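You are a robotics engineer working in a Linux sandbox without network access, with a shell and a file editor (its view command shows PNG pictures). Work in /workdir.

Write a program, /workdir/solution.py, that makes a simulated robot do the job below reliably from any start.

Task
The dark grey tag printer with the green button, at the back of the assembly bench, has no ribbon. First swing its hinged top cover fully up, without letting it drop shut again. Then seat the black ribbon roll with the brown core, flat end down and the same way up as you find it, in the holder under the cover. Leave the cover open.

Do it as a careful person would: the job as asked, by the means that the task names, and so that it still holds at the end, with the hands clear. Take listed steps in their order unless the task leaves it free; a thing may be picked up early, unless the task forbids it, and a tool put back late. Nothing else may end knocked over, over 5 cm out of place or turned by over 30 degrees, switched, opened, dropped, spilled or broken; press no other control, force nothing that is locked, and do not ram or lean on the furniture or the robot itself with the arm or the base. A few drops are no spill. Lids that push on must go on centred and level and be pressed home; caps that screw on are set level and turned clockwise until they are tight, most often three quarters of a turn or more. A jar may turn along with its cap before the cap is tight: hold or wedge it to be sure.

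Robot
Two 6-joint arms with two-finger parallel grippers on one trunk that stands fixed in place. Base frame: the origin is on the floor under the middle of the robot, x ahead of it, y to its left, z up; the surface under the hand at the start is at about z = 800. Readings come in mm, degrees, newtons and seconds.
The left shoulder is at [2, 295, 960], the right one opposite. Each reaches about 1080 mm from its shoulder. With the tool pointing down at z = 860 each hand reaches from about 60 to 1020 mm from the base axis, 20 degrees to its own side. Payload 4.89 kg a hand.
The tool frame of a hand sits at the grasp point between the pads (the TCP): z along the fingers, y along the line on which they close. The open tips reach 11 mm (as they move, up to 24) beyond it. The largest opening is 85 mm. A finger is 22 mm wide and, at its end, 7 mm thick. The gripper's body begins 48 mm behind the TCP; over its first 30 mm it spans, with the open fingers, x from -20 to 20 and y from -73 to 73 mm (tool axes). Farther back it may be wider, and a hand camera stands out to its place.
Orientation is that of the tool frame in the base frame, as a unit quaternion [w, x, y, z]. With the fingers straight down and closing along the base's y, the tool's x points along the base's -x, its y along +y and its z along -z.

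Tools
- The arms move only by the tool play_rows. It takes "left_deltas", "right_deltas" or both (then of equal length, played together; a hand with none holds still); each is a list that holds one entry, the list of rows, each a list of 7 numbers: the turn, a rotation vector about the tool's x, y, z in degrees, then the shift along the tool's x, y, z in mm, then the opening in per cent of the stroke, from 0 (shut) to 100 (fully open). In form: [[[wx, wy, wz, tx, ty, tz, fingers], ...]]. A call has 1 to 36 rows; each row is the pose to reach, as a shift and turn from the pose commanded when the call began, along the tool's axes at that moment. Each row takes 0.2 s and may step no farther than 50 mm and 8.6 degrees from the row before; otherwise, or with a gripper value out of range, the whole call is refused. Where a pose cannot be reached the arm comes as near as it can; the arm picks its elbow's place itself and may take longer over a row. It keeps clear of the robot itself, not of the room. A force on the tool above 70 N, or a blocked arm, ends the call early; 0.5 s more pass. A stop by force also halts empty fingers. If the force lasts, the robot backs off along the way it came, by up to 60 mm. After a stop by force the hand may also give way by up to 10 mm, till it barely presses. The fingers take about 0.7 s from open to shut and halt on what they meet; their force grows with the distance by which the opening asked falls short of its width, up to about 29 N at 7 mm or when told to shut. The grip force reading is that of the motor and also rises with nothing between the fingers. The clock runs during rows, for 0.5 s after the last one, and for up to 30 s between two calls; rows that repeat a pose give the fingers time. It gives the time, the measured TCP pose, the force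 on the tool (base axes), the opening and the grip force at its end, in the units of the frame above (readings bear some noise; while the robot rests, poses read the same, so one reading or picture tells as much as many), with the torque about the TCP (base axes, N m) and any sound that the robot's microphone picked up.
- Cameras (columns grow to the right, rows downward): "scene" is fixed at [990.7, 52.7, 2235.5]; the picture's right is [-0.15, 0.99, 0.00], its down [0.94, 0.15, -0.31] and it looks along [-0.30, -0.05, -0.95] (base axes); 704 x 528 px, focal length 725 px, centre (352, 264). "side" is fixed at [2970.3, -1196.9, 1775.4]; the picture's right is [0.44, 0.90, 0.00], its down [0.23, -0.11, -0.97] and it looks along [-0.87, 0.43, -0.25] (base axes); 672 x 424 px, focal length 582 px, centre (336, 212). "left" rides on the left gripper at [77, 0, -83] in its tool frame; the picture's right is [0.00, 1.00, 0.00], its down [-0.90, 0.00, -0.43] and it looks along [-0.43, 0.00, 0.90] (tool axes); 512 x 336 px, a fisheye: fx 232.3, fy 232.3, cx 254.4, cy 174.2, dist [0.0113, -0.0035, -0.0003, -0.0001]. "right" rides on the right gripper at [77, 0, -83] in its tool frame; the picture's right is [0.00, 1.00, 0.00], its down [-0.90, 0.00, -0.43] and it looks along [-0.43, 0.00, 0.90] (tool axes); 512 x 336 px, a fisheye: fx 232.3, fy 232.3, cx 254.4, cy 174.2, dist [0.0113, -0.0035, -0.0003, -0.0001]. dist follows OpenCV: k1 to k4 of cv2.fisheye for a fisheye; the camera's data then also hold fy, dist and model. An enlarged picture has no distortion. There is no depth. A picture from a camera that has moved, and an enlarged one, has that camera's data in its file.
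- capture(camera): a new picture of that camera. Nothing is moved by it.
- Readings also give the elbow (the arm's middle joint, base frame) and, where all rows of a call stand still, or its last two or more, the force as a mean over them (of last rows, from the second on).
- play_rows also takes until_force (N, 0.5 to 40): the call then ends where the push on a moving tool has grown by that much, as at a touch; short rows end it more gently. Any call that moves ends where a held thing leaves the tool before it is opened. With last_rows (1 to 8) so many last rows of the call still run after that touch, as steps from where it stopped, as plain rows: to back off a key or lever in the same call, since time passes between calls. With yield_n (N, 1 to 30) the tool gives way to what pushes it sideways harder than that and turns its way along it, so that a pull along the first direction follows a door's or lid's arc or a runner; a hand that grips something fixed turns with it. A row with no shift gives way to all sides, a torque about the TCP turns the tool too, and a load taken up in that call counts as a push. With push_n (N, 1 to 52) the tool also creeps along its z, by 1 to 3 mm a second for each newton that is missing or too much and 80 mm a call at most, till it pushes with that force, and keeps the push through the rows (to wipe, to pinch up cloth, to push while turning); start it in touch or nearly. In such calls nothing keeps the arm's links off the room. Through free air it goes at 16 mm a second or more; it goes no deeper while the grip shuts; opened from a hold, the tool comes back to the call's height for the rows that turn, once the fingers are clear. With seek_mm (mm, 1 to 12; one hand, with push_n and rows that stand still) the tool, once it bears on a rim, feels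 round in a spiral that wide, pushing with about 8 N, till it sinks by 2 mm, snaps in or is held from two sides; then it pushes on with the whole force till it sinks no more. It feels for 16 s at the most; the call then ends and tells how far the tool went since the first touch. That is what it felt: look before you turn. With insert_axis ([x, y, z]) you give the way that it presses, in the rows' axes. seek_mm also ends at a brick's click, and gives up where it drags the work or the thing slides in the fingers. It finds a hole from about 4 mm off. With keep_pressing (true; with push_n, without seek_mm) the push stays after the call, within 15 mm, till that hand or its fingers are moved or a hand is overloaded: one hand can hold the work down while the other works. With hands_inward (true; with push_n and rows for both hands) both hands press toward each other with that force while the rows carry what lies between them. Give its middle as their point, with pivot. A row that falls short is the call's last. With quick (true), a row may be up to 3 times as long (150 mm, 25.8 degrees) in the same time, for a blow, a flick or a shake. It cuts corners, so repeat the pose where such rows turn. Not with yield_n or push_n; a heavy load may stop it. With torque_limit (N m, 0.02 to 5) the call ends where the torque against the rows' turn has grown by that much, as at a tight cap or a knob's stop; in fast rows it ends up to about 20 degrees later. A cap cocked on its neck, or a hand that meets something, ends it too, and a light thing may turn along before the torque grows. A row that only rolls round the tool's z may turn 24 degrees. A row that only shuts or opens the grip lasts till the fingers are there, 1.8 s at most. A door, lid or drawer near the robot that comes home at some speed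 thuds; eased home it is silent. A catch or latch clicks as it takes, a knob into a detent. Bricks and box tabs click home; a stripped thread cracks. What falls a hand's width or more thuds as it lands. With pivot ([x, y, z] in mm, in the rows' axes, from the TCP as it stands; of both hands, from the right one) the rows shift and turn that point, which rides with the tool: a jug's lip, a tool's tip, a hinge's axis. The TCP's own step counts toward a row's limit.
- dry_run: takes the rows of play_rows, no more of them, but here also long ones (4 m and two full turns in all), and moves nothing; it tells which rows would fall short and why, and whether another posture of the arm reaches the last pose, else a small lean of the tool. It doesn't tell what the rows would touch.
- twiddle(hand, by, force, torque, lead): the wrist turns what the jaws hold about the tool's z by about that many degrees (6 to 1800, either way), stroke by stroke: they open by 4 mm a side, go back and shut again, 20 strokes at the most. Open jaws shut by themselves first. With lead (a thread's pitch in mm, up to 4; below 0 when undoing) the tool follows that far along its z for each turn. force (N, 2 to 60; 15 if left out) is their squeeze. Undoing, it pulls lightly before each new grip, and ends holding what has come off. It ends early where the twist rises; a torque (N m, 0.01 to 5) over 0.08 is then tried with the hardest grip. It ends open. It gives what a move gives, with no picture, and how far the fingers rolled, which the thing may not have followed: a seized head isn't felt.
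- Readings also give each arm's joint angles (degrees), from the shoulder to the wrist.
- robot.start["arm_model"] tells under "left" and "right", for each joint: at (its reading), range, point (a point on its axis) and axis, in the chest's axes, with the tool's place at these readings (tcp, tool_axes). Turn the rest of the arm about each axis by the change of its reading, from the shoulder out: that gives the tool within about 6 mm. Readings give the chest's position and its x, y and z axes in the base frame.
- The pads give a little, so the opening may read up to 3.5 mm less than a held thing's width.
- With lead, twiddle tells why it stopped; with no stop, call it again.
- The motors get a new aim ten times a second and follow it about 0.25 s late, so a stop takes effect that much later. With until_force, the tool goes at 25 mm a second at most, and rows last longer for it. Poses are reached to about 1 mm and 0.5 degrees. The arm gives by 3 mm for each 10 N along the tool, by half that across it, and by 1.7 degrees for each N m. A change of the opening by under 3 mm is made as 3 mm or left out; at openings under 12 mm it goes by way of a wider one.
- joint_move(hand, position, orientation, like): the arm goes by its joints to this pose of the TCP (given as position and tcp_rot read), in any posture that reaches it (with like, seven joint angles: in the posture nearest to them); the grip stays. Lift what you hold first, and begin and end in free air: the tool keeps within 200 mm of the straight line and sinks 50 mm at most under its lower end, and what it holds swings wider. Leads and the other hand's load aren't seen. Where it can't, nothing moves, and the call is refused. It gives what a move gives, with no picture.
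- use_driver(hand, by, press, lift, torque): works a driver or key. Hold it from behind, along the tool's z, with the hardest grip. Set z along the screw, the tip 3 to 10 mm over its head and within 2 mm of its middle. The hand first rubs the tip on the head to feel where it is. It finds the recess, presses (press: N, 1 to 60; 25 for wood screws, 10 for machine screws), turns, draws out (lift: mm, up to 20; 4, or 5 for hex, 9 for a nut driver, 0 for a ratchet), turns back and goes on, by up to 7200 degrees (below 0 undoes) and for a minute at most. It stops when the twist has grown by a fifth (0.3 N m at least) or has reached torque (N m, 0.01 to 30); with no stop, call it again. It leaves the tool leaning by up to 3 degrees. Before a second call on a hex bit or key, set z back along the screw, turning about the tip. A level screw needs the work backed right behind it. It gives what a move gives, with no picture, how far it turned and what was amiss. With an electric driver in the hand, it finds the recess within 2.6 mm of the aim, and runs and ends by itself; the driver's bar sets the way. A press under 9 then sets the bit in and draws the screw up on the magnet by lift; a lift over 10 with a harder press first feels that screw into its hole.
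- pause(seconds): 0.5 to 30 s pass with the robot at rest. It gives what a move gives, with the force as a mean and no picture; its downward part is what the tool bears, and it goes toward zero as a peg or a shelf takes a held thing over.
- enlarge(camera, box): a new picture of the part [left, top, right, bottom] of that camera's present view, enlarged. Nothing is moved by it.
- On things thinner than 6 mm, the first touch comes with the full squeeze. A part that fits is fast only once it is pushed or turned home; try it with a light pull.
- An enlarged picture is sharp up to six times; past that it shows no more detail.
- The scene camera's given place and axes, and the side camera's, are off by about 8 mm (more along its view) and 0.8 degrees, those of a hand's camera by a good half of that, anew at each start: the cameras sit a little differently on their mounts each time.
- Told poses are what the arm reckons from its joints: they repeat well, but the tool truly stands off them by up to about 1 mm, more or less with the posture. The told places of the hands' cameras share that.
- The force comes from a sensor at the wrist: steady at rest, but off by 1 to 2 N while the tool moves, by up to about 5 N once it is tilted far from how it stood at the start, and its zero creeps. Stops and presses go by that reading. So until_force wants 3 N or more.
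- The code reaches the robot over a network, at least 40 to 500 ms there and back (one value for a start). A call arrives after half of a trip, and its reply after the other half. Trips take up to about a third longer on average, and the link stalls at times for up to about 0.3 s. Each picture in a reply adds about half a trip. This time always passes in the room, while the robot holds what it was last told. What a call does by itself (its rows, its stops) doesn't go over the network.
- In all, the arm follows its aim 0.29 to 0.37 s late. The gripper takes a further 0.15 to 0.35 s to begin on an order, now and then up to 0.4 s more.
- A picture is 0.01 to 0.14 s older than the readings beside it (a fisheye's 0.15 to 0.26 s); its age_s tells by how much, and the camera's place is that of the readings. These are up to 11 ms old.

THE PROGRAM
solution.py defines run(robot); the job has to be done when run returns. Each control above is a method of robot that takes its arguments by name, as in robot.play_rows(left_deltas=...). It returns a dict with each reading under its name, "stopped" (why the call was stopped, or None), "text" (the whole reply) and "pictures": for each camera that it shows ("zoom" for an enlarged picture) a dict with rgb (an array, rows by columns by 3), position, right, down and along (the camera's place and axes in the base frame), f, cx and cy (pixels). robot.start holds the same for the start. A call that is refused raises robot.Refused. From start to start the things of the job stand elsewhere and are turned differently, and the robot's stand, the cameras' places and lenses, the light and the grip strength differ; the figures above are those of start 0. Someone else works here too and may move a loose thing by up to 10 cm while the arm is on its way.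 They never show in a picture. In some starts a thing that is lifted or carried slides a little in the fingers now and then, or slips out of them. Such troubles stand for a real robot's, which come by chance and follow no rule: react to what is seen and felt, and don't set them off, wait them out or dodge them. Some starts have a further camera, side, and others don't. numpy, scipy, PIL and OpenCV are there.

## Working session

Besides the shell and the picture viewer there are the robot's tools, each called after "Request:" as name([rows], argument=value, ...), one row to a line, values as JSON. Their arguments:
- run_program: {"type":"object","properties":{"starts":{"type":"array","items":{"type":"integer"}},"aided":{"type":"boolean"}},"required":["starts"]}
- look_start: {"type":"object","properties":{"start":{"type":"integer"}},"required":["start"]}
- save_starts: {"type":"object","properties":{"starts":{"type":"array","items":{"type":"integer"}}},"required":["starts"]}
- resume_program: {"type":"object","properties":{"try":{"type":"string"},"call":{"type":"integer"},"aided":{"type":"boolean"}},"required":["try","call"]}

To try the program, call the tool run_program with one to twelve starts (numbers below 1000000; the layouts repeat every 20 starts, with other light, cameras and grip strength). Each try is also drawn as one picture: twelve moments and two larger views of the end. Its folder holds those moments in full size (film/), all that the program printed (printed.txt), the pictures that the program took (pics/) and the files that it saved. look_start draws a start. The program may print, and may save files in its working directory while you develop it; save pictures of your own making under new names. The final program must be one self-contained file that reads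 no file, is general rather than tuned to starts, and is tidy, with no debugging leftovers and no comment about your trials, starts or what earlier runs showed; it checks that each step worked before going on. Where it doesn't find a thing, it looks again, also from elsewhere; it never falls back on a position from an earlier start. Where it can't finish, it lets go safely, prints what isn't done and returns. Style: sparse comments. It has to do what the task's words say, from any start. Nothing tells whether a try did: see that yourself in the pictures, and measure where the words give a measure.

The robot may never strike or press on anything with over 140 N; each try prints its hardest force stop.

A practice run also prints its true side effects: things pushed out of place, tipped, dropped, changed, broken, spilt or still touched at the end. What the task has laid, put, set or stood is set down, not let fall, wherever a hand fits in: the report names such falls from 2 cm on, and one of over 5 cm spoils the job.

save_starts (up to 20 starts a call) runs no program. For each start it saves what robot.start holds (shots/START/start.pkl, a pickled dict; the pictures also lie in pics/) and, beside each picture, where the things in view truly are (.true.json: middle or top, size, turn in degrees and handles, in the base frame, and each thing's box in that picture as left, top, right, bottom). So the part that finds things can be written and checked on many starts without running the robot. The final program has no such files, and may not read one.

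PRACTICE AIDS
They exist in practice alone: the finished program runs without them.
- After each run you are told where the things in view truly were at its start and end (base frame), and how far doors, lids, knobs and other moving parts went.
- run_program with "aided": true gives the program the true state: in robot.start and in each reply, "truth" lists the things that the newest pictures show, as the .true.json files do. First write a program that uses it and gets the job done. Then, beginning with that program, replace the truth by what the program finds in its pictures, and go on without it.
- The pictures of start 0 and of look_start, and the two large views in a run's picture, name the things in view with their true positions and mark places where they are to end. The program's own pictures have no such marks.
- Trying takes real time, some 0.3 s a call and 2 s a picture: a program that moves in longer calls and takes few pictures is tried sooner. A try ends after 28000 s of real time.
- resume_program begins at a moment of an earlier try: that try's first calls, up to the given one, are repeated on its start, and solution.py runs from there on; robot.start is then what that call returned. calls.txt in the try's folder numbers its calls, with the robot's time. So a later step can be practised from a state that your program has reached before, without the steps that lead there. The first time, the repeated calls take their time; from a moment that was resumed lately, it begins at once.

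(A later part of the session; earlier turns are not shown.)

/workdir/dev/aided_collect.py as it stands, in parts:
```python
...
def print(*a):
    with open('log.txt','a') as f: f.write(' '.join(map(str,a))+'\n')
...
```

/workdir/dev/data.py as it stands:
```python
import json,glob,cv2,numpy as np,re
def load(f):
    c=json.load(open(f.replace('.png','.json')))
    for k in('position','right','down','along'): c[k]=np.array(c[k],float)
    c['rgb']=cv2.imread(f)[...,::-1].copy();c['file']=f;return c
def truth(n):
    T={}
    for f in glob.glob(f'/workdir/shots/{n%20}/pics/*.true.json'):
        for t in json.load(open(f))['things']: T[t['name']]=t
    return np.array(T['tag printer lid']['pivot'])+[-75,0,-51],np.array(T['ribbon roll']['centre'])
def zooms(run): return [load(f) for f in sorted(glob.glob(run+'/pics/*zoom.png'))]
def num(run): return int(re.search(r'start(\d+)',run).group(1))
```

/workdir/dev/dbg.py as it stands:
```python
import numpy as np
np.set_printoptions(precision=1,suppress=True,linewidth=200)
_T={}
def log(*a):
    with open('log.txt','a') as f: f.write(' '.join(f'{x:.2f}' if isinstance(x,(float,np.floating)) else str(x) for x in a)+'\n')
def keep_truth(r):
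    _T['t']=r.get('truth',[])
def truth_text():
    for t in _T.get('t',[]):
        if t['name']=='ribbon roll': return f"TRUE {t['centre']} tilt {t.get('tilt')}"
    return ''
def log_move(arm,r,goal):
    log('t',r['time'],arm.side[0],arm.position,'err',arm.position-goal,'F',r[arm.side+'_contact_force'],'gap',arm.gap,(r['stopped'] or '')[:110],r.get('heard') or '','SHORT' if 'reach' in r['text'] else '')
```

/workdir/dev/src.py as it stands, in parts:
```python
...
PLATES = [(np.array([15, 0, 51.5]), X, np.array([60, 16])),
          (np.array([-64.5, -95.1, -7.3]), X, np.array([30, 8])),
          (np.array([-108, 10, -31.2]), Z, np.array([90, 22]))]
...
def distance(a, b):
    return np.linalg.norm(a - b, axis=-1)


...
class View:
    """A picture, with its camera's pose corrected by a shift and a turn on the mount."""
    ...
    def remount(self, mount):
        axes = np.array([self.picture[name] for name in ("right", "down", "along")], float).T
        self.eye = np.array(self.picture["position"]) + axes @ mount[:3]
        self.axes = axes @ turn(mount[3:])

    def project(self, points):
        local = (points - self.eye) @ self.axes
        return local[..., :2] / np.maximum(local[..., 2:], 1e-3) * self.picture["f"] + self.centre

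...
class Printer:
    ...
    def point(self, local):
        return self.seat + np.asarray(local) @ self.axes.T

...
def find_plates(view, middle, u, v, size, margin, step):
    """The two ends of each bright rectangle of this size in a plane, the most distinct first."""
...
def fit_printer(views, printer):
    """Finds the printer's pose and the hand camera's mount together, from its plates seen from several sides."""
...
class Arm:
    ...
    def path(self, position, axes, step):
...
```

View /workdir/runs/009_start21/film.png

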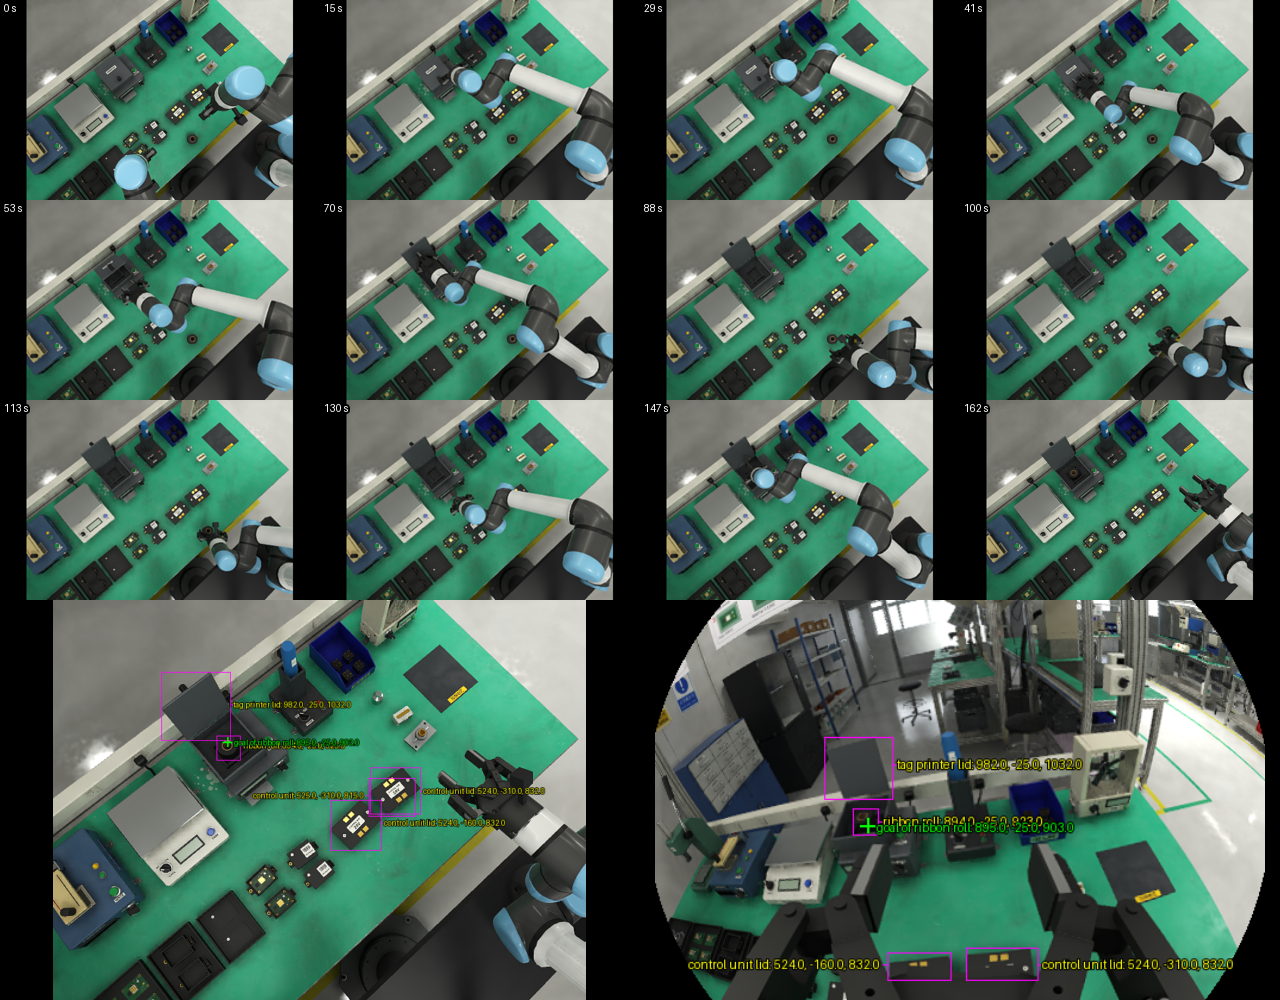

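Request:
run_program(starts=[102,103,104,105,106,107,108,109,110,111,113,114], aided=true)

```text
start 102: the program ran to its end; ended at 120 s after 70 calls; force stops 0; side effects: none; picture: runs/010_start102/film.png
truly, at the start (base frame, mm): tag printer lid middle [891.0, 75.0, 952.0], turned to -0.0 degrees (shut 0.0, open 100.0); ribbon roll middle [383.0, 192.0, 820.0], turned -112.0 degrees
truly, at the end (base frame, mm): tag printer lid middle [982.0, 75.0, 1032.0], turned to 100.0 degrees (shut 0.0, open 100.0); ribbon roll middle [895.0, 76.0, 923.0], turned -112.0 degrees; tag printer ribbon seat top [895.0, 75.0, 903.0], turned -90.0 degrees
truly, parts that move: tag printer lid turns from 0 (shut) to 100 (open) degrees: -0 at the start, -0 to 100 on the way, 100 at the end; tag printer print button slides from 0 (shut) to 5 (open) mm: -0 at the start, -0 to -0 on the way, -0 at the end; tag printer power switch turns from 0 (shut) to 90 (open) degrees: 0 at the start, 0 to 0 on the way, 0 at the end; screwdriver direction switch slides from 0 (shut) to 10 (open) mm: -0 at the start, -0 to -0 on the way, -0 at the end; control unit lid turns from 0 (shut) to 110 (open) degrees: -0 at the start, -0 to -0 on the way, -0 at the end; counting scale tare button slides from 0 (shut) to 5 (open) mm: -0 at the start, -0 to -0 on the way, -0 at the end; screwdriver charger power switch turns from 0 (shut) to 90 (open) degrees: 0 at the start, 0 to 0 on the way, 0 at the end; control unit screw slides from 0 (shut) to 6 (open) mm: 0 at the start, 0 to 6 on the way, 0 at the end
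Done: the cover is open and the roll is seated.

start 103: the program ran to its end; ended at 134 s after 94 calls; force stops 0; side effects: none; picture: runs/010_start103/film.png
truly, at the start (base frame, mm): tag printer lid middle [891.0, 25.0, 952.0], turned to -0.0 degrees (shut 0.0, open 100.0); ribbon roll middle [336.0, -210.0, 820.0], turned -55.0 degrees; loaded housing middle [527.0, 185.0, 811.0], turned -90.0 degrees; circuit board middle [527.0, 185.0, 810.0], turned -90.0 degrees; sensor middle [517.0, 55.0, 812.0], turned -90.0 degrees
truly, at the end (base frame, mm): tag printer lid middle [982.0, 25.0, 1032.0], turned to 100.0 degrees (shut 0.0, open 100.0); ribbon roll middle [895.0, 24.0, 923.0], turned -57.0 degrees; tag printer ribbon seat top [895.0, 25.0, 903.0], turned -90.0 degrees
truly, parts that move: tag printer lid turns from 0 (shut) to 100 (open) degrees: -0 at the start, -0 to 100 on the way, 100 at the end; tag printer print button slides from 0 (shut) to 5 (open) mm: -0 at the start, -0 to -0 on the way, -0 at the end; tag printer power switch turns from 0 (shut) to 90 (open) degrees: 0 at the start, 0 to 0 on the way, 0 at the end; screwdriver charger power switch turns from 0 (shut) to 90 (open) degrees: 0 at the start, 0 to 0 on the way, 0 at the end; counting scale tare button slides from 0 (shut) to 5 (open) mm: -0 at the start, -0 to -0 on the way, -0 at the end; control unit lid turns from 0 (shut) to 110 (open) degrees: -0 at the start, -0 to -0 on the way, -0 at the end; counting scale pan slides from -1 (shut) to 9 (open) mm: -0 at the start, -0 to -0 on the way, -0 at the end; control unit lid turns from 0 (shut) to 110 (open) degrees: -0 at the start, -0 to -0 on the way, -0 at the end
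Done: the cover is open and the roll is seated.

start 104: the program ran to its end; ended at 115 s after 70 calls; force stops 0; side effects: none; picture: runs/010_start104/film.png
truly, at the start (base frame, mm): tag printer lid middle [891.0, 25.0, 952.0], turned to -0.0 degrees (shut 0.0, open 100.0); ribbon roll middle [380.0, -229.0, 820.0], turned -169.0 degrees; loaded housing middle [569.0, 185.0, 811.0], turned -90.0 degrees; circuit board middle [569.0, 185.0, 810.0], turned -90.0 degrees; cover middle [573.0, 327.0, 805.0], turned -89.0 degrees; loaded housing middle [649.0, 185.0, 811.0], turned -87.0 degrees; circuit board middle [649.0, 185.0, 810.0], turned -87.0 degrees; tray middle [609.0, 325.0, 811.0], turned -91.0 degrees; sensor middle [559.0, 55.0, 812.0], turned -90.0 degrees; counting scale tare button middle [766.0, 205.0, 852.0], slid to -0.0 (shut 0.0, open 5.0); cover middle [646.0, 323.0, 805.0], turned -89.0 degrees; sensor middle [629.0, 55.0, 812.0], turned -94.0 degrees
truly, at the end (base frame, mm): tag printer lid middle [982.0, 25.0, 1032.0], turned to 100.0 degrees (shut 0.0, open 100.0); ribbon roll middle [894.0, 26.0, 923.0], turned -169.0 degrees; tag printer ribbon seat top [895.0, 25.0, 903.0], turned -90.0 degrees
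truly, parts that move: tag printer lid turns from 0 (shut) to 100 (open) degrees: -0 at the start, -0 to 100 on the way, 100 at the end; counting scale tare button slides from 0 (shut) to 5 (open) mm: -0 at the start, -0 to -0 on the way, -0 at the end; tag printer print button slides from 0 (shut) to 5 (open) mm: -0 at the start, -0 to -0 on the way, -0 at the end; tag printer power switch turns from 0 (shut) to 90 (open) degrees: 0 at the start, 0 to 0 on the way, 0 at the end; screwdriver direction switch slides from 0 (shut) to 10 (open) mm: -0 at the start, -0 to -0 on the way, -0 at the end; screwdriver charger power switch turns from 0 (shut) to 90 (open) degrees: 0 at the start, 0 to 0 on the way, 0 at the end; control unit lid turns from 0 (shut) to 110 (open) degrees: -0 at the start, -0 to -0 on the way, -0 at the end; control unit screw slides from 0 (shut) to 6 (open) mm: 0 at the start, 0 to 6 on the way, 0 at the end
Done: the cover is open and the roll is seated.

start 105: the program ran to its end; ended at 113 s after 70 calls; force stops 0; side effects: none; picture: runs/010_start105/film.png
truly, at the start (base frame, mm): tag printer lid middle [941.0, 25.0, 952.0], turned to -0.0 degrees (shut 0.0, open 100.0); ribbon roll middle [431.0, -225.0, 820.0], turned -39.0 degrees; tag printer ribbon seat top [945.0, 25.0, 903.0], turned -90.0 degrees
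truly, at the end (base frame, mm): tag printer lid middle [1032.0, 25.0, 1032.0], turned to 100.0 degrees (shut 0.0, open 100.0); ribbon roll middle [946.0, 25.0, 923.0], turned -38.0 degrees; tag printer ribbon seat top [945.0, 25.0, 903.0], turned -90.0 degrees
truly, parts that move: tag printer lid turns from 0 (shut) to 100 (open) degrees: -0 at the start, -0 to 100 on the way, 100 at the end; tag printer print button slides from 0 (shut) to 5 (open) mm: -0 at the start, -0 to -0 on the way, -0 at the end; tag printer power switch turns from 0 (shut) to 90 (open) degrees: 0 at the start, 0 to 0 on the way, 0 at the end; screwdriver charger power switch turns from 0 (shut) to 90 (open) degrees: 0 at the start, 0 to 0 on the way, 0 at the end; counting scale tare button slides from 0 (shut) to 5 (open) mm: -0 at the start, -0 to -0 on the way, -0 at the end; counting scale pan slides from -1 (shut) to 9 (open) mm: -0 at the start, -0 to -0 on the way, -0 at the end; control unit lid turns from 0 (shut) to 110 (open) degrees: -0 at the start, -0 to -0 on the way, -0 at the end; counting scale power switch turns from 0 (shut) to 90 (open) degrees: 0 at the start, 0 to 0 on the way, 0 at the end
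Done: the cover is open and the roll is seated.

start 106: the program ran to its end; ended at 141 s after 80 calls; force stops 0; side effects: none; picture: runs/010_start106/film.png
truly, at the start (base frame, mm): tag printer lid middle [841.0, -25.0, 952.0], turned to -0.0 degrees (shut 0.0, open 100.0); ribbon roll middle [343.0, -117.0, 820.0], turned -1.0 degrees; tag printer ribbon seat top [845.0, -25.0, 903.0], turned -90.0 degrees; control unit lid middle [538.0, -160.0, 832.0], turned to -0.0 degrees (shut 0.0, open 110.0); control unit lid middle [538.0, -310.0, 832.0], turned to -0.0 degrees (shut 0.0, open 110.0)
truly, at the end (base frame, mm): tag printer lid middle [932.0, -25.0, 1032.0], turned to 100.0 degrees (shut 0.0, open 100.0); ribbon roll middle [844.0, -24.0, 923.0], turned -2.0 degrees; tag printer ribbon seat top [845.0, -25.0, 903.0], turned -90.0 degrees; control unit lid middle [538.0, -310.0, 832.0], turned to -0.0 degrees (shut 0.0, open 110.0); control unit lid middle [538.0, -160.0, 832.0], turned to -0.0 degrees (shut 0.0, open 110.0)
truly, parts that move: tag printer lid turns from 0 (shut) to 100 (open) degrees: -0 at the start, -0 to 100 on the way, 100 at the end; control unit lid turns from 0 (shut) to 110 (open) degrees: -0 at the start, -0 to -0 on the way, -0 at the end; control unit lid turns from 0 (shut) to 110 (open) degrees: -0 at the start, -0 to -0 on the way, -0 at the end; tag printer print button slides from 0 (shut) to 5 (open) mm: -0 at the start, -0 to -0 on the way, -0 at the end; tag printer power switch turns from 0 (shut) to 90 (open) degrees: 0 at the start, 0 to 0 on the way, 0 at the end; screwdriver direction switch slides from 0 (shut) to 10 (open) mm: -0 at the start, -0 to -0 on the way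, -0 at the end; screwdriver charger power switch turns from 0 (shut) to 90 (open) degrees: 0 at the start, 0 to 0 on the way, 0 at the end; counting scale tare button slides from 0 (shut) to 5 (open) mm: -0 at the start, -0 to -0 on the way, -0 at the end
Done: the cover is open and the roll is seated.

start 107: the program ran to its end; ended at 126 s after 70 calls; force stops 0; side effects: none; picture: runs/010_start107/film.png
truly, at the start (base frame, mm): tag printer lid middle [841.0, -25.0, 952.0], turned to -0.0 degrees (shut 0.0, open 100.0); ribbon roll middle [306.0, 81.0, 820.0], turned -49.0 degrees; control unit lid middle [464.0, -160.0, 832.0], turned to -0.0 degrees (shut 0.0, open 110.0); control unit lid middle [464.0, -310.0, 832.0], turned to -0.0 degrees (shut 0.0, open 110.0); control unit middle [465.0, -160.0, 815.0], turned -86.0 degrees
truly, at the end (base frame, mm): tag printer lid middle [932.0, -25.0, 1032.0], turned to 100.0 degrees (shut 0.0, open 100.0); ribbon roll middle [847.0, -26.0, 923.0], turned -49.0 degrees; tag printer ribbon seat top [845.0, -25.0, 903.0], turned -90.0 degrees; control unit lid middle [464.0, -310.0, 832.0], turned to -0.0 degrees (shut 0.0, open 110.0); control unit lid middle [464.0, -160.0, 832.0], turned to -0.0 degrees (shut 0.0, open 110.0); control unit middle [465.0, -310.0, 815.0], turned -93.0 degrees
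truly, parts that move: tag printer lid turns from 0 (shut) to 100 (open) degrees: -0 at the start, -0 to 100 on the way, 100 at the end; control unit lid turns from 0 (shut) to 110 (open) degrees: -0 at the start, -0 to -0 on the way, -0 at the end; control unit lid turns from 0 (shut) to 110 (open) degrees: -0 at the start, -0 to -0 on the way, -0 at the end; tag printer print button slides from 0 (shut) to 5 (open) mm: -0 at the start, -0 to -0 on the way, -0 at the end; tag printer power switch turns from 0 (shut) to 90 (open) degrees: 0 at the start, 0 to 0 on the way, 0 at the end; screwdriver direction switch slides from 0 (shut) to 10 (open) mm: -0 at the start, -0 to -0 on the way, -0 at the end; screwdriver charger power switch turns from 0 (shut) to 90 (open) degrees: 0 at the start, 0 to 0 on the way, 0 at the end; counting scale tare button slides from 0 (shut) to 5 (open) mm: -0 at the start, -0 to -0 on the way, -0 at the end
Done: the cover is open and the roll is seated.

start 108: the program ran to its end; ended at 150 s after 83 calls; force stops 0; side effects: none; picture: runs/010_start108/film.png
truly, at the start (base frame, mm): tag printer lid middle [941.0, 25.0, 952.0], turned to -0.0 degrees (shut 0.0, open 100.0); ribbon roll middle [407.0, -7.0, 820.0], turned 121.0 degrees
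truly, at the end (base frame, mm): tag printer lid middle [1032.0, 25.0, 1032.0], turned to 100.0 degrees (shut 0.0, open 100.0); ribbon roll middle [945.0, 24.0, 923.0], turned 122.0 degrees; tag printer ribbon seat top [945.0, 25.0, 903.0], turned -90.0 degrees
truly, parts that move: tag printer lid turns from 0 (shut) to 100 (open) degrees: -0 at the start, -0 to 100 on the way, 100 at the end; tag printer print button slides from 0 (shut) to 5 (open) mm: -0 at the start, -0 to -0 on the way, -0 at the end; tag printer power switch turns from 0 (shut) to 90 (open) degrees: 0 at the start, 0 to 0 on the way, 0 at the end; screwdriver charger power switch turns from 0 (shut) to 90 (open) degrees: 0 at the start, 0 to 0 on the way, 0 at the end; control unit lid turns from 0 (shut) to 110 (open) degrees: -0 at the start, -0 to -0 on the way, -0 at the end; counting scale tare button slides from 0 (shut) to 5 (open) mm: -0 at the start, -0 to -0 on the way, -0 at the end; control unit screw slides from 0 (shut) to 6 (open) mm: 6 at the start, 0 to 6 on the way, 6 at the end; counting scale pan slides from -1 (shut) to 9 (open) mm: -0 at the start, -0 to -0 on the way, -0 at the end
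Done: the cover is open and the roll is seated.

start 109: the program ran to its end; ended at 120 s after 70 calls; force stops 0; side effects: none; picture: runs/010_start109/film.png
truly, at the start (base frame, mm): tag printer lid middle [841.0, 25.0, 952.0], turned to -0.0 degrees (shut 0.0, open 100.0); ribbon roll middle [320.0, 53.0, 820.0], turned -28.0 degrees; control unit lid middle [453.0, -260.0, 832.0], turned to -0.0 degrees (shut 0.0, open 110.0); control unit lid middle [453.0, -110.0, 832.0], turned to -0.0 degrees (shut 0.0, open 110.0); control unit middle [453.0, -260.0, 815.0], turned -93.0 degrees; control unit middle [453.0, -110.0, 815.0], turned -86.0 degrees; cover middle [505.0, 323.0, 805.0], turned -89.0 degrees; tray middle [468.0, 325.0, 811.0], turned -91.0 degrees; cover middle [432.0, 327.0, 805.0], turned -89.0 degrees; loaded housing middle [508.0, 185.0, 811.0], turned -87.0 degrees; circuit board middle [508.0, 185.0, 810.0], turned -87.0 degrees; loaded housing middle [428.0, 185.0, 811.0], turned -90.0 degrees; circuit board middle [428.0, 185.0, 810.0], turned -90.0 degrees
truly, at the end (base frame, mm): tag printer lid middle [932.0, 25.0, 1032.0], turned to 100.0 degrees (shut 0.0, open 100.0); ribbon roll middle [847.0, 25.0, 923.0], turned -28.0 degrees; tag printer ribbon seat top [845.0, 25.0, 903.0], turned -90.0 degrees; tray middle [468.0, 325.0, 811.0], turned -91.0 degrees; cover middle [432.0, 327.0, 805.0], turned -89.0 degrees
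truly, parts that move: tag printer lid turns from 0 (shut) to 100 (open) degrees: -0 at the start, -0 to 100 on the way, 100 at the end; control unit lid turns from 0 (shut) to 110 (open) degrees: -0 at the start, -0 to -0 on the way, -0 at the end; control unit lid turns from 0 (shut) to 110 (open) degrees: -0 at the start, -0 to -0 on the way, -0 at the end; tag printer print button slides from 0 (shut) to 5 (open) mm: -0 at the start, -0 to -0 on the way, -0 at the end; tag printer power switch turns from 0 (shut) to 90 (open) degrees: 0 at the start, 0 to 0 on the way, 0 at the end; screwdriver direction switch slides from 0 (shut) to 10 (open) mm: -0 at the start, -0 to -0 on the way, -0 at the end; screwdriver charger power switch turns from 0 (shut) to 90 (open) degrees: 0 at the start, 0 to 0 on the way, 0 at the end; counting scale tare button slides from 0 (shut) to 5 (open) mm: -0 at the start, -0 to -0 on the way, -0 at the end
Done: the cover is open and the roll is seated.

start 110: the program ran to its end; ended at 152 s after 86 calls; force stops 0; side effects: none; picture: runs/010_start110/film.png
truly, at the start (base frame, mm): tag printer lid middle [891.0, 25.0, 952.0], turned to -0.0 degrees (shut 0.0, open 100.0); ribbon roll middle [337.0, -178.0, 820.0], turned -138.0 degrees; tag printer ribbon seat top [895.0, 25.0, 903.0], turned -90.0 degrees
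truly, at the end (base frame, mm): tag printer lid middle [982.0, 25.0, 1032.0], turned to 100.0 degrees (shut 0.0, open 100.0); ribbon roll middle [896.0, 25.0, 923.0], turned -137.0 degrees; tag printer ribbon seat top [895.0, 25.0, 903.0], turned -90.0 degrees
truly, parts that move: tag printer lid turns from 0 (shut) to 100 (open) degrees: -0 at the start, -0 to 100 on the way, 100 at the end; tag printer print button slides from 0 (shut) to 5 (open) mm: -0 at the start, -0 to -0 on the way, -0 at the end; tag printer power switch turns from 0 (shut) to 90 (open) degrees: 0 at the start, 0 to 0 on the way, 0 at the end; counting scale tare button slides from 0 (shut) to 5 (open) mm: -0 at the start, -0 to -0 on the way, -0 at the end; screwdriver charger power switch turns from 0 (shut) to 90 (open) degrees: 0 at the start, 0 to 0 on the way, 0 at the end; counting scale pan slides from -1 (shut) to 9 (open) mm: -0 at the start, -0 to -0 on the way, -0 at the end; control unit lid turns from 0 (shut) to 110 (open) degrees: -0 at the start, -0 to -0 on the way, -0 at the end; counting scale power switch turns from 0 (shut) to 90 (open) degrees: 0 at the start, 0 to 0 on the way, 0 at the end
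Done: the cover is open and the roll is seated.

start 111: the program ran to its end; ended at 125 s after 80 calls; force stops 0; side effects: none; picture: runs/010_start111/film.png
truly, at the start (base frame, mm): tag printer lid middle [941.0, 25.0, 952.0], turned to -0.0 degrees (shut 0.0, open 100.0); ribbon roll middle [420.0, -207.0, 820.0], turned -46.0 degrees
truly, at the end (base frame, mm): tag printer lid middle [1032.0, 25.0, 1032.0], turned to 100.0 degrees (shut 0.0, open 100.0); ribbon roll middle [945.0, 25.0, 923.0], turned -47.0 degrees; tag printer ribbon seat top [945.0, 25.0, 903.0], turned -90.0 degrees
truly, parts that move: tag printer lid turns from 0 (shut) to 100 (open) degrees: -0 at the start, -0 to 100 on the way, 100 at the end; tag printer print button slides from 0 (shut) to 5 (open) mm: -0 at the start, -0 to -0 on the way, -0 at the end; tag printer power switch turns from 0 (shut) to 90 (open) degrees: 0 at the start, 0 to 0 on the way, 0 at the end; screwdriver charger power switch turns from 0 (shut) to 90 (open) degrees: 0 at the start, 0 to 0 on the way, 0 at the end; counting scale tare button slides from 0 (shut) to 5 (open) mm: -0 at the start, -0 to -0 on the way, -0 at the end; control unit lid turns from 0 (shut) to 110 (open) degrees: -0 at the start, -0 to -0 on the way, -0 at the end; counting scale pan slides from -1 (shut) to 9 (open) mm: -0 at the start, -0 to -0 on the way, -0 at the end; control unit lid turns from 0 (shut) to 110 (open) degrees: -0 at the start, -0 to -0 on the way, -0 at the end
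Done: the cover is open and the roll is seated.

start 113: the program ran to its end; ended at 124 s after 70 calls; force stops 0; side effects: none; picture: runs/010_start113/film.png
truly, at the start (base frame, mm): tag printer lid middle [891.0, 25.0, 952.0], turned to -0.0 degrees (shut 0.0, open 100.0); ribbon roll middle [405.0, 209.0, 820.0], turned 79.0 degrees; tag printer ribbon seat top [895.0, 25.0, 903.0], turned -90.0 degrees
truly, at the end (base frame, mm): tag printer lid middle [982.0, 25.0, 1032.0], turned to 100.0 degrees (shut 0.0, open 100.0); ribbon roll middle [894.0, 26.0, 923.0], turned 78.0 degrees; tag printer ribbon seat top [895.0, 25.0, 903.0], turned -90.0 degrees
truly, parts that move: tag printer lid turns from 0 (shut) to 100 (open) degrees: -0 at the start, -0 to 100 on the way, 100 at the end; tag printer print button slides from 0 (shut) to 5 (open) mm: -0 at the start, -0 to -0 on the way, -0 at the end; tag printer power switch turns from 0 (shut) to 90 (open) degrees: 0 at the start, 0 to 0 on the way, 0 at the end; screwdriver direction switch slides from 0 (shut) to 10 (open) mm: -0 at the start, -0 to -0 on the way, -0 at the end; counting scale tare button slides from 0 (shut) to 5 (open) mm: -0 at the start, -0 to -0 on the way, -0 at the end; screwdriver charger power switch turns from 0 (shut) to 90 (open) degrees: 0 at the start, 0 to 0 on the way, 0 at the end; counting scale pan slides from -1 (shut) to 9 (open) mm: -0 at the start, -0 to -0 on the way, -0 at the end; control unit lid turns from 0 (shut) to 110 (open) degrees: -0 at the start, -0 to -0 on the way, -0 at the end
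Done: the cover is open and the roll is seated.

start 114: the program ran to its end; ended at 143 s after 70 calls; force stops 0; side effects: none; picture: runs/010_start114/film.png
truly, at the start (base frame, mm): tag printer lid middle [891.0, 25.0, 952.0], turned to -0.0 degrees (shut 0.0, open 100.0); ribbon roll middle [330.0, -76.0, 820.0], turned -112.0 degrees; tag printer ribbon seat top [895.0, 25.0, 903.0], turned -90.0 degrees
truly, at the end (base frame, mm): tag printer lid middle [982.0, 25.0, 1032.0], turned to 100.0 degrees (shut 0.0, open 100.0); ribbon roll middle [895.0, 24.0, 923.0], turned -112.0 degrees; tag printer ribbon seat top [895.0, 25.0, 903.0], turned -90.0 degrees; cover middle [489.0, 327.0, 805.0], turned -89.0 degrees
truly, parts that move: tag printer lid turns from 0 (shut) to 100 (open) degrees: -0 at the start, -0 to 100 on the way, 100 at the end; tag printer print button slides from 0 (shut) to 5 (open) mm: -0 at the start, -0 to -0 on the way, -0 at the end; tag printer power switch turns from 0 (shut) to 90 (open) degrees: 0 at the start, 0 to 0 on the way, 0 at the end; screwdriver direction switch slides from 0 (shut) to 10 (open) mm: -0 at the start, -0 to -0 on the way, -0 at the end; screwdriver charger power switch turns from 0 (shut) to 90 (open) degrees: 0 at the start, 0 to 0 on the way, 0 at the end; counting scale tare button slides from 0 (shut) to 5 (open) mm: -0 at the start, -0 to -0 on the way, -0 at the end; control unit lid turns from 0 (shut) to 110 (open) degrees: -0 at the start, -0 to -0 on the way, -0 at the end; counting scale pan slides from -1 (shut) to 9 (open) mm: -0 at the start, -0 to -0 on the way, -0 at the end
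Done: the cover is open and the roll is seated.
```

```bash
cd /workdir; for r in runs/010_*; do echo $r $(grep -h '^fit' $r/log.txt) $(grep -h '^cover' $r/log.txt) $(grep -h '^foot' $r/log.txt); done; for n in 103 108 110; do echo == $n; grep -n -A200 '^cover' runs/010_start$n/log.txt | grep -v 'axis' | sed -n '9,48p' | cut -c1-150; done
```

```text
runs/010_start102 fit [894.9 76.3 902.8 0.4 2.9 -0. -6. -0.3 -0.2 -0.3] [0.1 0.1 0.4 0.4 0.1 0.2 0.4 0.2 0.2] cover 40 0.45 cover 101 0.38 cover 101 0.42 foot [ 0.9 -0.2 -0.2] False
runs/010_start103 fit [894.6 24.3 905.3 -0. -4.9 6. 0.5 0.4 -0. -0.4] [0.2 0.1 0.1 0.1 0.2 0.1 0.1 0.1 0.2] cover 41 0.37 cover 100 0.59 cover 99 0.43 foot [-0.3 -0.2 0.3] False
runs/010_start104 fit [895.1 24.9 903.9 -0. 5.2 1.8 0.1 -0.9 0.1 0.2] [0.2 0.1 0. 0.1 0.2 0.1 0.1 0.1 0.2] cover 40 0.34 cover 100 0.52 cover 100 0.52 foot [-0.2 -0.1 0.4] False
runs/010_start105 fit [945.3 25.5 904.1 -0.2 4.4 0.6 5.2 0.2 -0.2 0.3] [0.3 0.3 1.1 0.2 0.2 0.3 0.6 0.1 0.1] cover 40 0.45 cover 99 0.52 cover 100 0.58 foot [ 0.1 0.3 -0.2] False
runs/010_start106 fit [844.9 -27.2 903.1 0. 0.1 0.5 -7.1 -0.2 -0.1 -0.6] [0.3 0.1 0.7 0.5 0.1 0.1 0.4 0.2 0.2] cover 39 0.31 cover 101 0.45 cover 101 0.51 foot [-0.2 -0.1 1.2] False
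runs/010_start107 fit [845.5 -25. 904.3 -0.7 0.7 6. 8.6 0.3 -0.1 0.6] [0.5 0.1 1.4 0.5 0.2 0.2 0.9 0.2 0.2] cover 39 0.33 cover 100 0.53 cover 99 0.53 foot [0.5 0. 0. ] False
runs/010_start108 fit [945.6 24.8 903.7 0.2 -7.7 -1. -4.2 0. -0.2 0.1] [0.2 0. 0.6 0.3 0. 0.3 0.4 0.2 0.2] fit [945.3 24.9 904.5 0.3 -1.3 1.4 1.5 -0.3 -0.5 0. ] [0.1 0.1 0.2 0.1 0.1 0.1 0.2 0.1 0.1] cover 40 0.41 cover 100 0.49 cover 100 0.55 foot [-0.4 -0.5 0.3] False
runs/010_start109 fit [844.2 24.2 905.4 -0.4 -1.2 -1.9 8.2 0.3 -0.1 0.1] [0.6 0.3 2.1 0.5 0.3 0.4 0.8 0.4 0.2] cover 39 0.45 cover 98 0.54 cover 99 0.49 foot [-0. -0.5 0.5] False
runs/010_start110 fit [894.7 25.2 904.8 0.1 0.1 -0. 0.8 0. -0. -0.3] [0.2 0.1 0.4 0.2 0.1 0.2 0.2 0.1 0.2] cover 40 0.36 cover 100 0.52 cover 100 0.63 foot [ 0.1 -0.1 -0.2] False
runs/010_start111 fit [944.2 25.9 903. 0.3 0.4 -2.2 -4.5 -0.7 -0.2 -0.4] [0.2 0. 0.4 0.2 0.1 0.1 0.3 0.3 0.1] cover 41 0.34 cover 100 0.58 cover 100 0.58 foot [ 0.1 -0.1 -0.1] False
runs/010_start113 fit [894.7 24.7 903. 0.1 4.9 -3.1 2.4 0.2 0.2 0.3] [0.2 0.1 0.3 0.3 0.2 0.1 0.3 0.1 0.2] cover 41 0.41 cover 100 0.44 cover 100 0.45 foot [-0. 0. 1.] False
runs/010_start114 fit [894.8 25.2 903.1 -0.1 -2.5 -4.4 0.2 -0.3 0.2 -0. ] [0.1 0.1 0.2 0.1 0.1 0.1 0.2 0. 0.1] cover 40 0.43 cover 100 0.56 cover 99 0.55 foot [-0. -0.1 0.1] False
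== 103
23-t 71.30 l [ 723.8   24.9 1076.3] err [-0.8  0.5  1. ] F [0.2, 1.4, 0.6] gap 85.10   
24-t 75.60 l [ 358.1 -207.3 1044. ] err [21.1 12.7  1.7] F [-0.1, 0.6, 0.7] gap 85.10   SHORT
25-t 77.10 l [ 357.7 -207.8 1044.2] err [25.7  9.2  1.9] F [-0.3, 0.7, 0.5] gap 85.10   SHORT
26-t 79.30 l [ 400.1    0.2 1042.6] err [0.1 0.2 0.3] F [0.0, 0.9, 0.2] gap 85.10   
27-no roll near [400.    0.  842.3] TRUE [336.0, -210.0, 820.0] tilt 0
28-t 82.80 l [ 399.5 -220.4 1042.6] err [-0.5 -0.4  0.3] F [0.2, 0.9, 0.7] gap 85.10   
29-roll [ 336.2 -210.3  843.4] TRUE [336.0, -210.0, 820.0] tilt 0
30-t 85.80 l [ 332.9 -210.5  951.1] err [ 0.7 -0.2 -0.2] F [0.1, 1.5, 0.6] gap 85.10   
31-roll [ 335.4 -210.   843.7] TRUE [336.0, -210.0, 820.0] tilt 0
32-t 88.40 l [ 331.5 -209.2  871. ] err [0.1 0.8 0.3] F [0.5, 1.1, 0.7] gap 85.10   
33-roll [ 410.1 -236.4  843.3] TRUE [412.0, -237.0, 820.0] tilt 0
34-t 91.20 l [ 330.9 -209.6  973.9] err [-0.6 -0.4  0.2] F [0.1, 0.8, 0.4] gap 85.10   
35-roll [ 410.2 -237.   845. ] TRUE [412.0, -237.0, 820.0] tilt 0
36-t 94.00 l [ 406.9 -237.1  953.3] err [ 0.7 -0.1 -0.7] F [0.6, 1.3, 0.5] gap 85.10   
37-roll [ 411.3 -237.1  843.4] TRUE [412.0, -237.0, 820.0] tilt 0
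38-t 96.60 l [ 406.5 -236.7  870.6] err [-0.8  0.4  0.2] F [-0.2, 0.7, 1.0] gap 85.10   
39-roll [ 410.8 -236.4  842.4] TRUE [412.0, -237.0, 820.0] tilt 0
40-t 101.10 l [ 406.5 -236.7  842.4] err [-0.3 -0.3  1. ] F [0.0, 1.1, 1.0] gap 85.10   
41-roll [ 410.7 -236.5  842.3] TRUE [412.0, -237.0, 820.0] tilt 0
42-t 104.60 l [ 406.6 -236.7  841.4] err [ 0.1  0.  -1. ] F [0.0, 0.9, 0.6] gap 52.90   
43-t 106.00 l [ 406.7 -236.6  912.5] err [0.1 0.1 0.2] F [-0.3, 1.1, -0.3] gap 52.90   
44-t 109.90 l [694.6  24.2 912.6] err [-0.  -0.2  0.3] F [0.1, 1.0, -0.3] gap 52.90   
45-t 111.90 l [ 754.9   25.  1010.2] err [ 0.3  0.6 -0.1] F [-0.4, 1.0, -0.2] gap 52.90   
46-t 113.80 l [ 890.1   23.8 1010.3] err [-0.5 -0.6 -0. ] F [-0.2, 0.5, -0.4] gap 52.90   
47-roll [ 894.3   25.3 1011.1] TRUE [895.0, 25.0, 989.0] tilt 0
49-t 116.40 l [890.9  23.1 967.2] err [0.4 0.2 0.5] F [-0.3, 1.4, 0.0] gap 52.90   
50-roll [894.5  24.  967.3] TRUE [896.0, 23.0, 945.0] tilt 1
52-t 118.60 l [891.3  23.2 961.4] err [ 0.5  0.3 -0. ] F [0.1, 1.3, 0.0] gap 52.90   
53-roll [895.2  24.4 962.1] TRUE [896.0, 24.0, 940.0] tilt 0
55-t 122.60 l [890.3  22.8 944.9] err [-0.3 -0.2  5.3] F [0.6, 0.9, 1.8] gap 52.90 stopped in row 9 (left hand): the force on the tool changed by as m
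56-foot [-0.3 -0.2  0.3] False
57-t 124.00 l [890.3  22.8 944.9] err [0. 0. 0.] F [0.3, 1.0, 0.8] gap 68.50   
58-t 125.30 l [ 890.3   23.1 1015.2] err [ 0.   0.3 -0.1] F [-0.3, 1.1, 0.9] gap 68.50   
59-t 126.20 l [ 865.6   24.9 1034.6] err [ 1.   0.5 -0.7] F [-0.1, 0.5, 0.5] gap 68.50   
60-roll [894.1  23.7 946.6] TRUE [895.0, 24.0, 923.0] tilt 0
61-t 129.10 l [ 819.1   24.8 1156.1] err [-1.4  0.4  0.4] F [0.1, 1.9, 0.5] gap 68.50   
62:cover 99 0.43
63-t 133.90 l [ 449.8  298.9 1249.1] err [-0.2 -1.1 -0.9] F [1.0, 1.9, 1.5] gap 68.50   
== 108
29-t 103.40 l [ 774.9   25.  1073.9] err [-0.4  0.9 -0.6] F [-0.3, 0.4, 2.0] gap 85.20   
30-t 107.00 l [ 420.5  -26.6 1043.8] err [-0.5  0.4  2.3] F [-0.3, 0.4, 2.1] gap 85.20   
31-roll [407.9  -8.  843.5] TRUE [407.0, -7.0, 820.0] tilt 0
32-t 109.80 l [403.9  -8.7 950.6] err [-0.  -0.7  0.1] F [-0.4, -0.4, 2.5] gap 85.20   
33-roll [407.7  -7.7 842.5] TRUE [407.0, -7.0, 820.0] tilt 0
34-t 112.50 l [403.4  -7.  869.4] err [-0.3  0.7 -0.1] F [-0.6, 0.0, 1.7] gap 85.20   
35-roll [407.5  -7.6 841.7] TRUE [407.0, -7.0, 820.0] tilt 0
36-t 117.10 l [403.   -7.2 840.7] err [-0.5  0.4  0. ] F [-0.3, 0.3, 2.3] gap 85.20   
37-roll [407.5  -7.2 841.4] TRUE [407.0, -7.0, 820.0] tilt 0
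38-t 120.70 l [403.   -7.3 841. ] err [0.  0.  0.1] F [-0.3, -0.1, 2.5] gap 53.30   
39-t 122.00 l [403.5  -7.6 911.5] err [ 0.5 -0.3  0. ] F [-0.7, -0.1, 0.8] gap 53.30   
40-t 125.60 l [745.   24.3 908.7] err [-0.3  0.3 -2.8] F [-0.9, -0.2, 1.3] gap 53.30   
41-t 127.40 l [ 805.1   23.5 1010.1] err [-0.2 -0.8  0.6] F [-0.8, 0.2, 0.9] gap 53.30   
42-t 129.40 l [ 941.9   25.6 1008.8] err [ 0.6  0.7 -0.7] F [-0.8, -0.2, 1.1] gap 53.30   
43-roll [ 946.7   25.4 1009.4] TRUE [946.0, 26.0, 988.0] tilt 0
45-t 132.10 l [940.7  25.4 965.8] err [ 0.   0.1 -0.4] F [-0.4, 0.1, 1.4] gap 53.30   
46-roll [945.2  25.2 966. ] TRUE [945.0, 25.0, 945.0] tilt 1
48-t 134.40 l [940.7  25.5 961.6] err [-0.2  0.4  0.3] F [-0.7, 0.2, 1.3] gap 53.30   
49-roll [945.3  25.2 961.7] TRUE [945.0, 25.0, 940.0] tilt 1
51-t 138.40 l [940.3  24.6 944.7] err [-0.4 -0.5  5.3] F [-0.4, 0.2, 2.5] gap 53.30 stopped in row 9 (left hand): the force on the tool changed by as 
52-foot [-0.4 -0.5  0.3] False
53-t 140.00 l [940.8  24.3 944.7] err [ 0.5 -0.3  0. ] F [-0.7, 0.0, 2.1] gap 67.90   
54-t 141.10 l [ 940.6   24.8 1014.4] err [-0.2  0.5 -0.1] F [-0.7, 0.0, 1.4] gap 67.90   
55-t 142.10 l [ 915.5   25.  1034.1] err [ 0.2  0.3 -0.4] F [-0.9, -0.1, 1.5] gap 67.90   
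56-roll [945.9  23.9 945.6] TRUE [945.0, 24.0, 923.0] tilt 0
57-t 145.00 l [ 871.3   24.9 1154.5] err [ 0.1  0.3 -0.3] F [-1.7, 0.4, 2.2] gap 67.90   
58:cover 100 0.55
59-t 150.20 l [ 451.8  301.8 1251.4] err [1.8 1.8 1.4] F [-2.9, 0.2, 1.9] gap 67.90   
== 110
23-t 77.20 l [ 723.9   24.8 1074.6] err [-0.8 -0.1 -0.2] F [0.9, -0.6, -0.1] gap 85.20   
24-t 81.60 l [ 363.  -157.5 1045.2] err [17.   8.5  3.4] F [0.9, -0.7, 0.2] gap 85.20   SHORT
25-t 84.20 l [ 575.2 -249.8 1042.1] err [0.2 0.2 0.3] F [0.0, -0.6, -0.5] gap 85.20   
26-no roll near [ 575.  -250.   841.8] TRUE [337.0, -178.0, 820.0] tilt 0
27-t 89.10 l [ 367.2 -180.9 1042.1] err [28.2 -9.9  0.3] F [0.8, -0.5, -0.2] gap 85.20   SHORT
28-t 91.90 l [ 575.4 -249.7 1041.6] err [ 0.4  0.3 -0.2] F [0.2, -0.5, -0.1] gap 85.20   
29-no roll near [ 575.  -250.   841.8] TRUE [337.0, -178.0, 820.0] tilt 0
30-t 96.80 l [ 399.8    0.1 1041.7] err [-0.2  0.1 -0.1] F [0.8, -0.7, 0.2] gap 85.20   
31-no roll near [400.    0.  841.8] TRUE [337.0, -178.0, 820.0] tilt 0
32-t 101.30 l [ 401.  -220.6 1041.9] err [ 1.  -0.6  0.1] F [0.7, -0.3, 0.0] gap 85.20   
33-roll [ 337.6 -178.   842.8] TRUE [337.0, -178.0, 820.0] tilt 0
34-t 105.20 l [ 332.6 -177.8  950.6] err [-1.   0.2 -0.2] F [0.3, -0.5, 0.0] gap 85.20   
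35-roll [ 336.9 -177.7  843.1] TRUE [337.0, -178.0, 820.0] tilt 0
36-t 108.50 l [ 333.  -177.9  870. ] err [ 0.1 -0.2 -0.1] F [0.3, -0.7, 0.7] gap 85.20   
37-roll [ 336.5 -177.6  842.3] TRUE [337.0, -178.0, 820.0] tilt 0
38-t 113.70 l [ 332.9 -177.6  840.9] err [ 0.4 -0.  -0.4] F [0.3, -0.6, 0.6] gap 85.20   
39-roll [ 336.3 -177.4  842. ] TRUE [337.0, -178.0, 820.0] tilt 0
40-t 117.80 l [ 333.  -177.7  841.3] err [0.1 0.  0.1] F [0.5, -0.8, 0.5] gap 54.00   
41-t 119.40 l [ 332.6 -177.5  911.9] err [-0.4  0.2  0.1] F [0.3, -0.2, -0.9] gap 54.00   
42-t 123.70 l [694.8  24.9 913.2] err [0.1 0.  1.4] F [0.4, -0.6, -0.8] gap 54.00   
43-t 125.70 l [ 754.5   25.6 1009.8] err [-0.2  0.6  0. ] F [0.5, -0.4, -1.0] gap 54.00   
44-t 127.80 l [ 890.4   24.9 1009.8] err [-0.3 -0.3  0. ] F [-0.1, -0.8, -0.5] gap 54.00   
45-roll [ 894.1   25.7 1009.6] TRUE [894.0, 25.0, 988.0] tilt 0
47-t 131.10 l [890.9  24.3 966.1] err [ 0.  -0.4 -0.1] F [0.4, -0.8, -0.7] gap 54.00   
48-roll [894.4  25.1 966.6] TRUE [895.0, 25.0, 945.0] tilt 0
50-t 134.10 l [891.9  24.7 962. ] err [0.7 0.2 0.7] F [0.4, -0.6, -0.4] gap 54.00   
51-roll [895.2  25.3 962. ] TRUE [896.0, 25.0, 940.0] tilt 0
53-t 138.70 l [891.4  24.4 944.5] err [ 0.1 -0.1  4.8] F [0.2, -0.7, 0.3] gap 54.00 stopped in row 9 (left hand): the force on the tool changed by as 
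54-foot [ 0.1 -0.1 -0.2] False
55-t 140.20 l [891.5  24.5 944.6] err [0.1 0.1 0.1] F [0.4, -0.7, 0.0] gap 68.10   
56-t 141.80 l [ 891.2   24.7 1014.6] err [-0.3  0.2 -0.2] F [0.5, -0.5, -0.2] gap 68.10   
57-t 143.10 l [ 864.2   24.3 1035.8] err [-0.5 -0.9  1. ] F [0.2, -0.9, 0.1] gap 68.10   
58-roll [895.4  25.1 945.9] TRUE [896.0, 25.0, 923.0] tilt 0
59-t 146.60 l [ 820.4   26.  1154.5] err [-0.2  0.9 -0.6] F [0.8, -0.9, -1.0] gap 68.10   
60:cover 100 0.63
61-t 152.10 l [ 450.   299.7 1249.9] err [ 0.  -0.3 -0.1] F [1.2, -1.4, -1.1] gap 68.10   
```

```bash
cd /workdir/dev; cat > /tmp/t9.py <<'E'
import sys;sys.path.insert(0,'/workdir/dev')
from data import *
import src
from src import *
np.set_printoptions(precision=2,suppress=True,linewidth=200)
src.log=lambda *a:None
def getmarks(views,printer):
    marks=[]
    for k,view in enumerate(views):
        for j,(middle, across, size) in enumerate(PLATES):
            centre, u, v = printer.point(middle), printer.axes @ Y, printer.axes @ across
            away = distance(view.eye, centre)
            if (view.eye - centre) @ np.cross(u, v) > -0.3 * away: continue
            for ends in find_plates(view, centre, u, v, size, 6, 0.25)[:1]:
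                half = Y * distance(*ends) / 2
                marks.append((view, middle + np.array([-half, half]), view.project(ends), away / view.picture["f"],k,j,distance(*ends)))
    return marks
ALL=[]
for r in sorted(glob.glob('/workdir/runs/009*')+glob.glob('/workdir/runs/010*')):
    S,c=truth(num(r));Zs=zooms(r)
    if num(r)==108: Zs=Zs[4:]
    V=[View(z) for z in Zs[:4]]
    p,m=fit_printer(V,Printer(S+[3,3,0],0));M=getmarks(V,p)
    out=[]
    for nx in (0,1,2):
        def res(x):
            g=Printer(x[:3],x[3]);e=[]
            for v in V: v.remount(x[4:10])
            for v,l,px,sc,*_ in M:
                q=v.project(g.point(l))-v.centre
                rr=(q**2).sum(1,keepdims=True)/v.picture['f']**2
                q=q*(1+(x[10]/100 if nx>0 else 0)+(x[11]/100*rr if nx>1 else 0))
                e.append(((q+v.centre-px)*sc).ravel())
            return np.r_[np.concatenate(e),x[4:]/[15,15,15,1.5,1.5,1.5,5,10]]
        o=least_squares(res,np.r_[p.seat,0,m,0,0]);e=o.fun[:-8]
        out.append(f'{o.x[:3]-S} h{o.x[3]:.2f} max{abs(e).max():.2f} {o.x[10:10+nx]} mz{o.x[6]:.1f}')
    print(num(r),' | '.join(out), np.array([m[-1] for m in M])[[0,2,3,5]])
print([(m[4],m[5]) for m in M], Zs[0]['f'],Zs[0]['cx'],Zs[0]['cy'])
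E
python3 /tmp/t9.py
```

```text
0 [ 0.6  -1.5   2.29] h0.01 max0.19 [] mz0.7 | [ 0.6 -1.5  2.3] h0.01 max0.18 [-0.05] mz0.9 | [ 0.59 -1.5   2.3 ] h0.01 max0.18 [-0.07 -0.38] mz1.0 [60.13 90.62 59.88 30.12]
21 [-0.62  1.21 -0.66] h0.60 max0.28 [] mz-7.1 | [-0.73  1.17 -0.4 ] h0.57 max0.27 [-0.74] mz-5.4 | [-0.74  1.16 -0.38] h0.56 max0.27 [-0.72  0.3 ] mz-5.6 [60.12 90.13 59.87 30.38]
32 [-0.05 -0.95  0.23] h-0.02 max0.21 [] mz-3.2 | [-0.05 -0.95  0.24] h-0.02 max0.21 [-0.02] mz-3.2 | [-0.06 -0.94  0.25] h-0.02 max0.19 [-0.03 -0.36] mz-3.0 [59.87 90.05 59.88 30.16]
102 [-0.24  1.26  0.27] h0.29 max0.24 [] mz-6.6 | [-0.27  1.25  0.33] h0.29 max0.23 [-0.2] mz-6.2 | [-0.27  1.25  0.33] h0.29 max0.23 [-0.2  0. ] mz-6.2 [60.   90.21 60.12 30.13]
103 [-0.32 -0.64  2.1 ] h0.02 max0.27 [] mz0.7 | [-0.36 -0.65  2.19] h0.01 max0.27 [-0.23] mz1.1 | [-0.35 -0.64  2.17] h0.02 max0.27 [-0.26 -0.18] mz1.3 [60.12 90.63 60.13 30.29]
104 [ 0.12 -0.05  0.86] h0.02 max0.20 [] mz0.2 | [ 0.11 -0.05  0.9 ] h0.01 max0.20 [-0.08] mz0.3 | [ 0.1  -0.06  0.91] h0.01 max0.20 [-0.04  0.34] mz0.1 [59.91 90.25 60.13 30.13]
105 [0.27 0.71 1.06] h-0.01 max0.44 [] mz5.5 | [0.38 0.76 0.77] h0.04 max0.43 [1.] mz3.4 | [0.38 0.77 0.76] h0.05 max0.42 [ 0.99 -0.47] mz3.6 [60.37 90.63 60.37 30.13]
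106 [ 0.03 -2.31  0.18] h-0.17 max0.26 [] mz-7.3 | [-0.03 -2.32  0.29] h-0.18 max0.28 [-0.48] mz-6.2 | [-0.02 -2.33  0.29] h-0.18 max0.26 [-0.47  0.23] mz-6.3 [60.13 90.02 60.37 30.37]
107 [0.61 0.21 0.79] h-0.43 max0.45 [] mz9.5 | [0.89 0.3  0.12] h-0.34 max0.45 [1.46] mz6.7 | [0.9  0.31 0.09] h-0.33 max0.44 [ 1.42 -0.34] mz6.9 [60.41 91.23 60.27 30.  ]
108 [ 0.3  -0.09  1.51] h0.27 max0.17 [] mz1.5 | [ 0.34 -0.08  1.43] h0.28 max0.17 [0.23] mz1.0 | [ 0.34 -0.08  1.42] h0.28 max0.17 [ 0.23 -0.04] mz1.0 [60.02 90.42 60.12 30.25]
109 [-0.66 -0.61  1.94] h-0.09 max0.76 [] mz9.2 | [-0.46 -0.55  1.52] h-0.06 max0.74 [1.63] mz5.8 | [-0.45 -0.54  1.5 ] h-0.05 max0.73 [ 1.6  -0.57] mz6.0 [60.52 91.38 60.5  30.37]
110 [-0.26  0.3   1.59] h0.20 max0.21 [] mz1.2 | [-0.26  0.3   1.59] h0.20 max0.21 [-0.02] mz1.2 | [-0.26  0.3   1.6 ] h0.20 max0.21 [-0.03 -0.18] mz1.3 [60.16 90.88 59.88 30.37]
111 [-0.79  0.86  0.26] h0.12 max0.19 [] mz-5.0 | [-0.87  0.84  0.42] h0.12 max0.12 [-0.76] mz-3.2 | [-0.84  0.82  0.37] h0.11 max0.15 [-0.7   0.87] mz-3.7 [59.88 90.38 59.88 30.38]
113 [-0.36 -0.3  -0.05] h0.13 max0.18 [] mz2.6 | [-0.36 -0.29 -0.07] h0.13 max0.19 [0.07] mz2.4 | [-0.36 -0.29 -0.07] h0.13 max0.18 [ 0.07 -0.11] mz2.5 [60.13 90.38 60.25 30.18]
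114 [-0.28  0.24  0.25] h-0.02 max0.13 [] mz0.0 | [-0.29  0.24  0.28] h-0.02 max0.13 [-0.1] mz0.2 | [-0.31  0.22  0.33] h-0.04 max0.14 [-0.07  0.57] mz-0.0 [60.13 90.53 60.13 30.13]
[(0, 0), (0, 1), (0, 2), (1, 0), (1, 1), (2, 1), (2, 2), (3, 0), (3, 1)] 376.0 256.9 279.0
```

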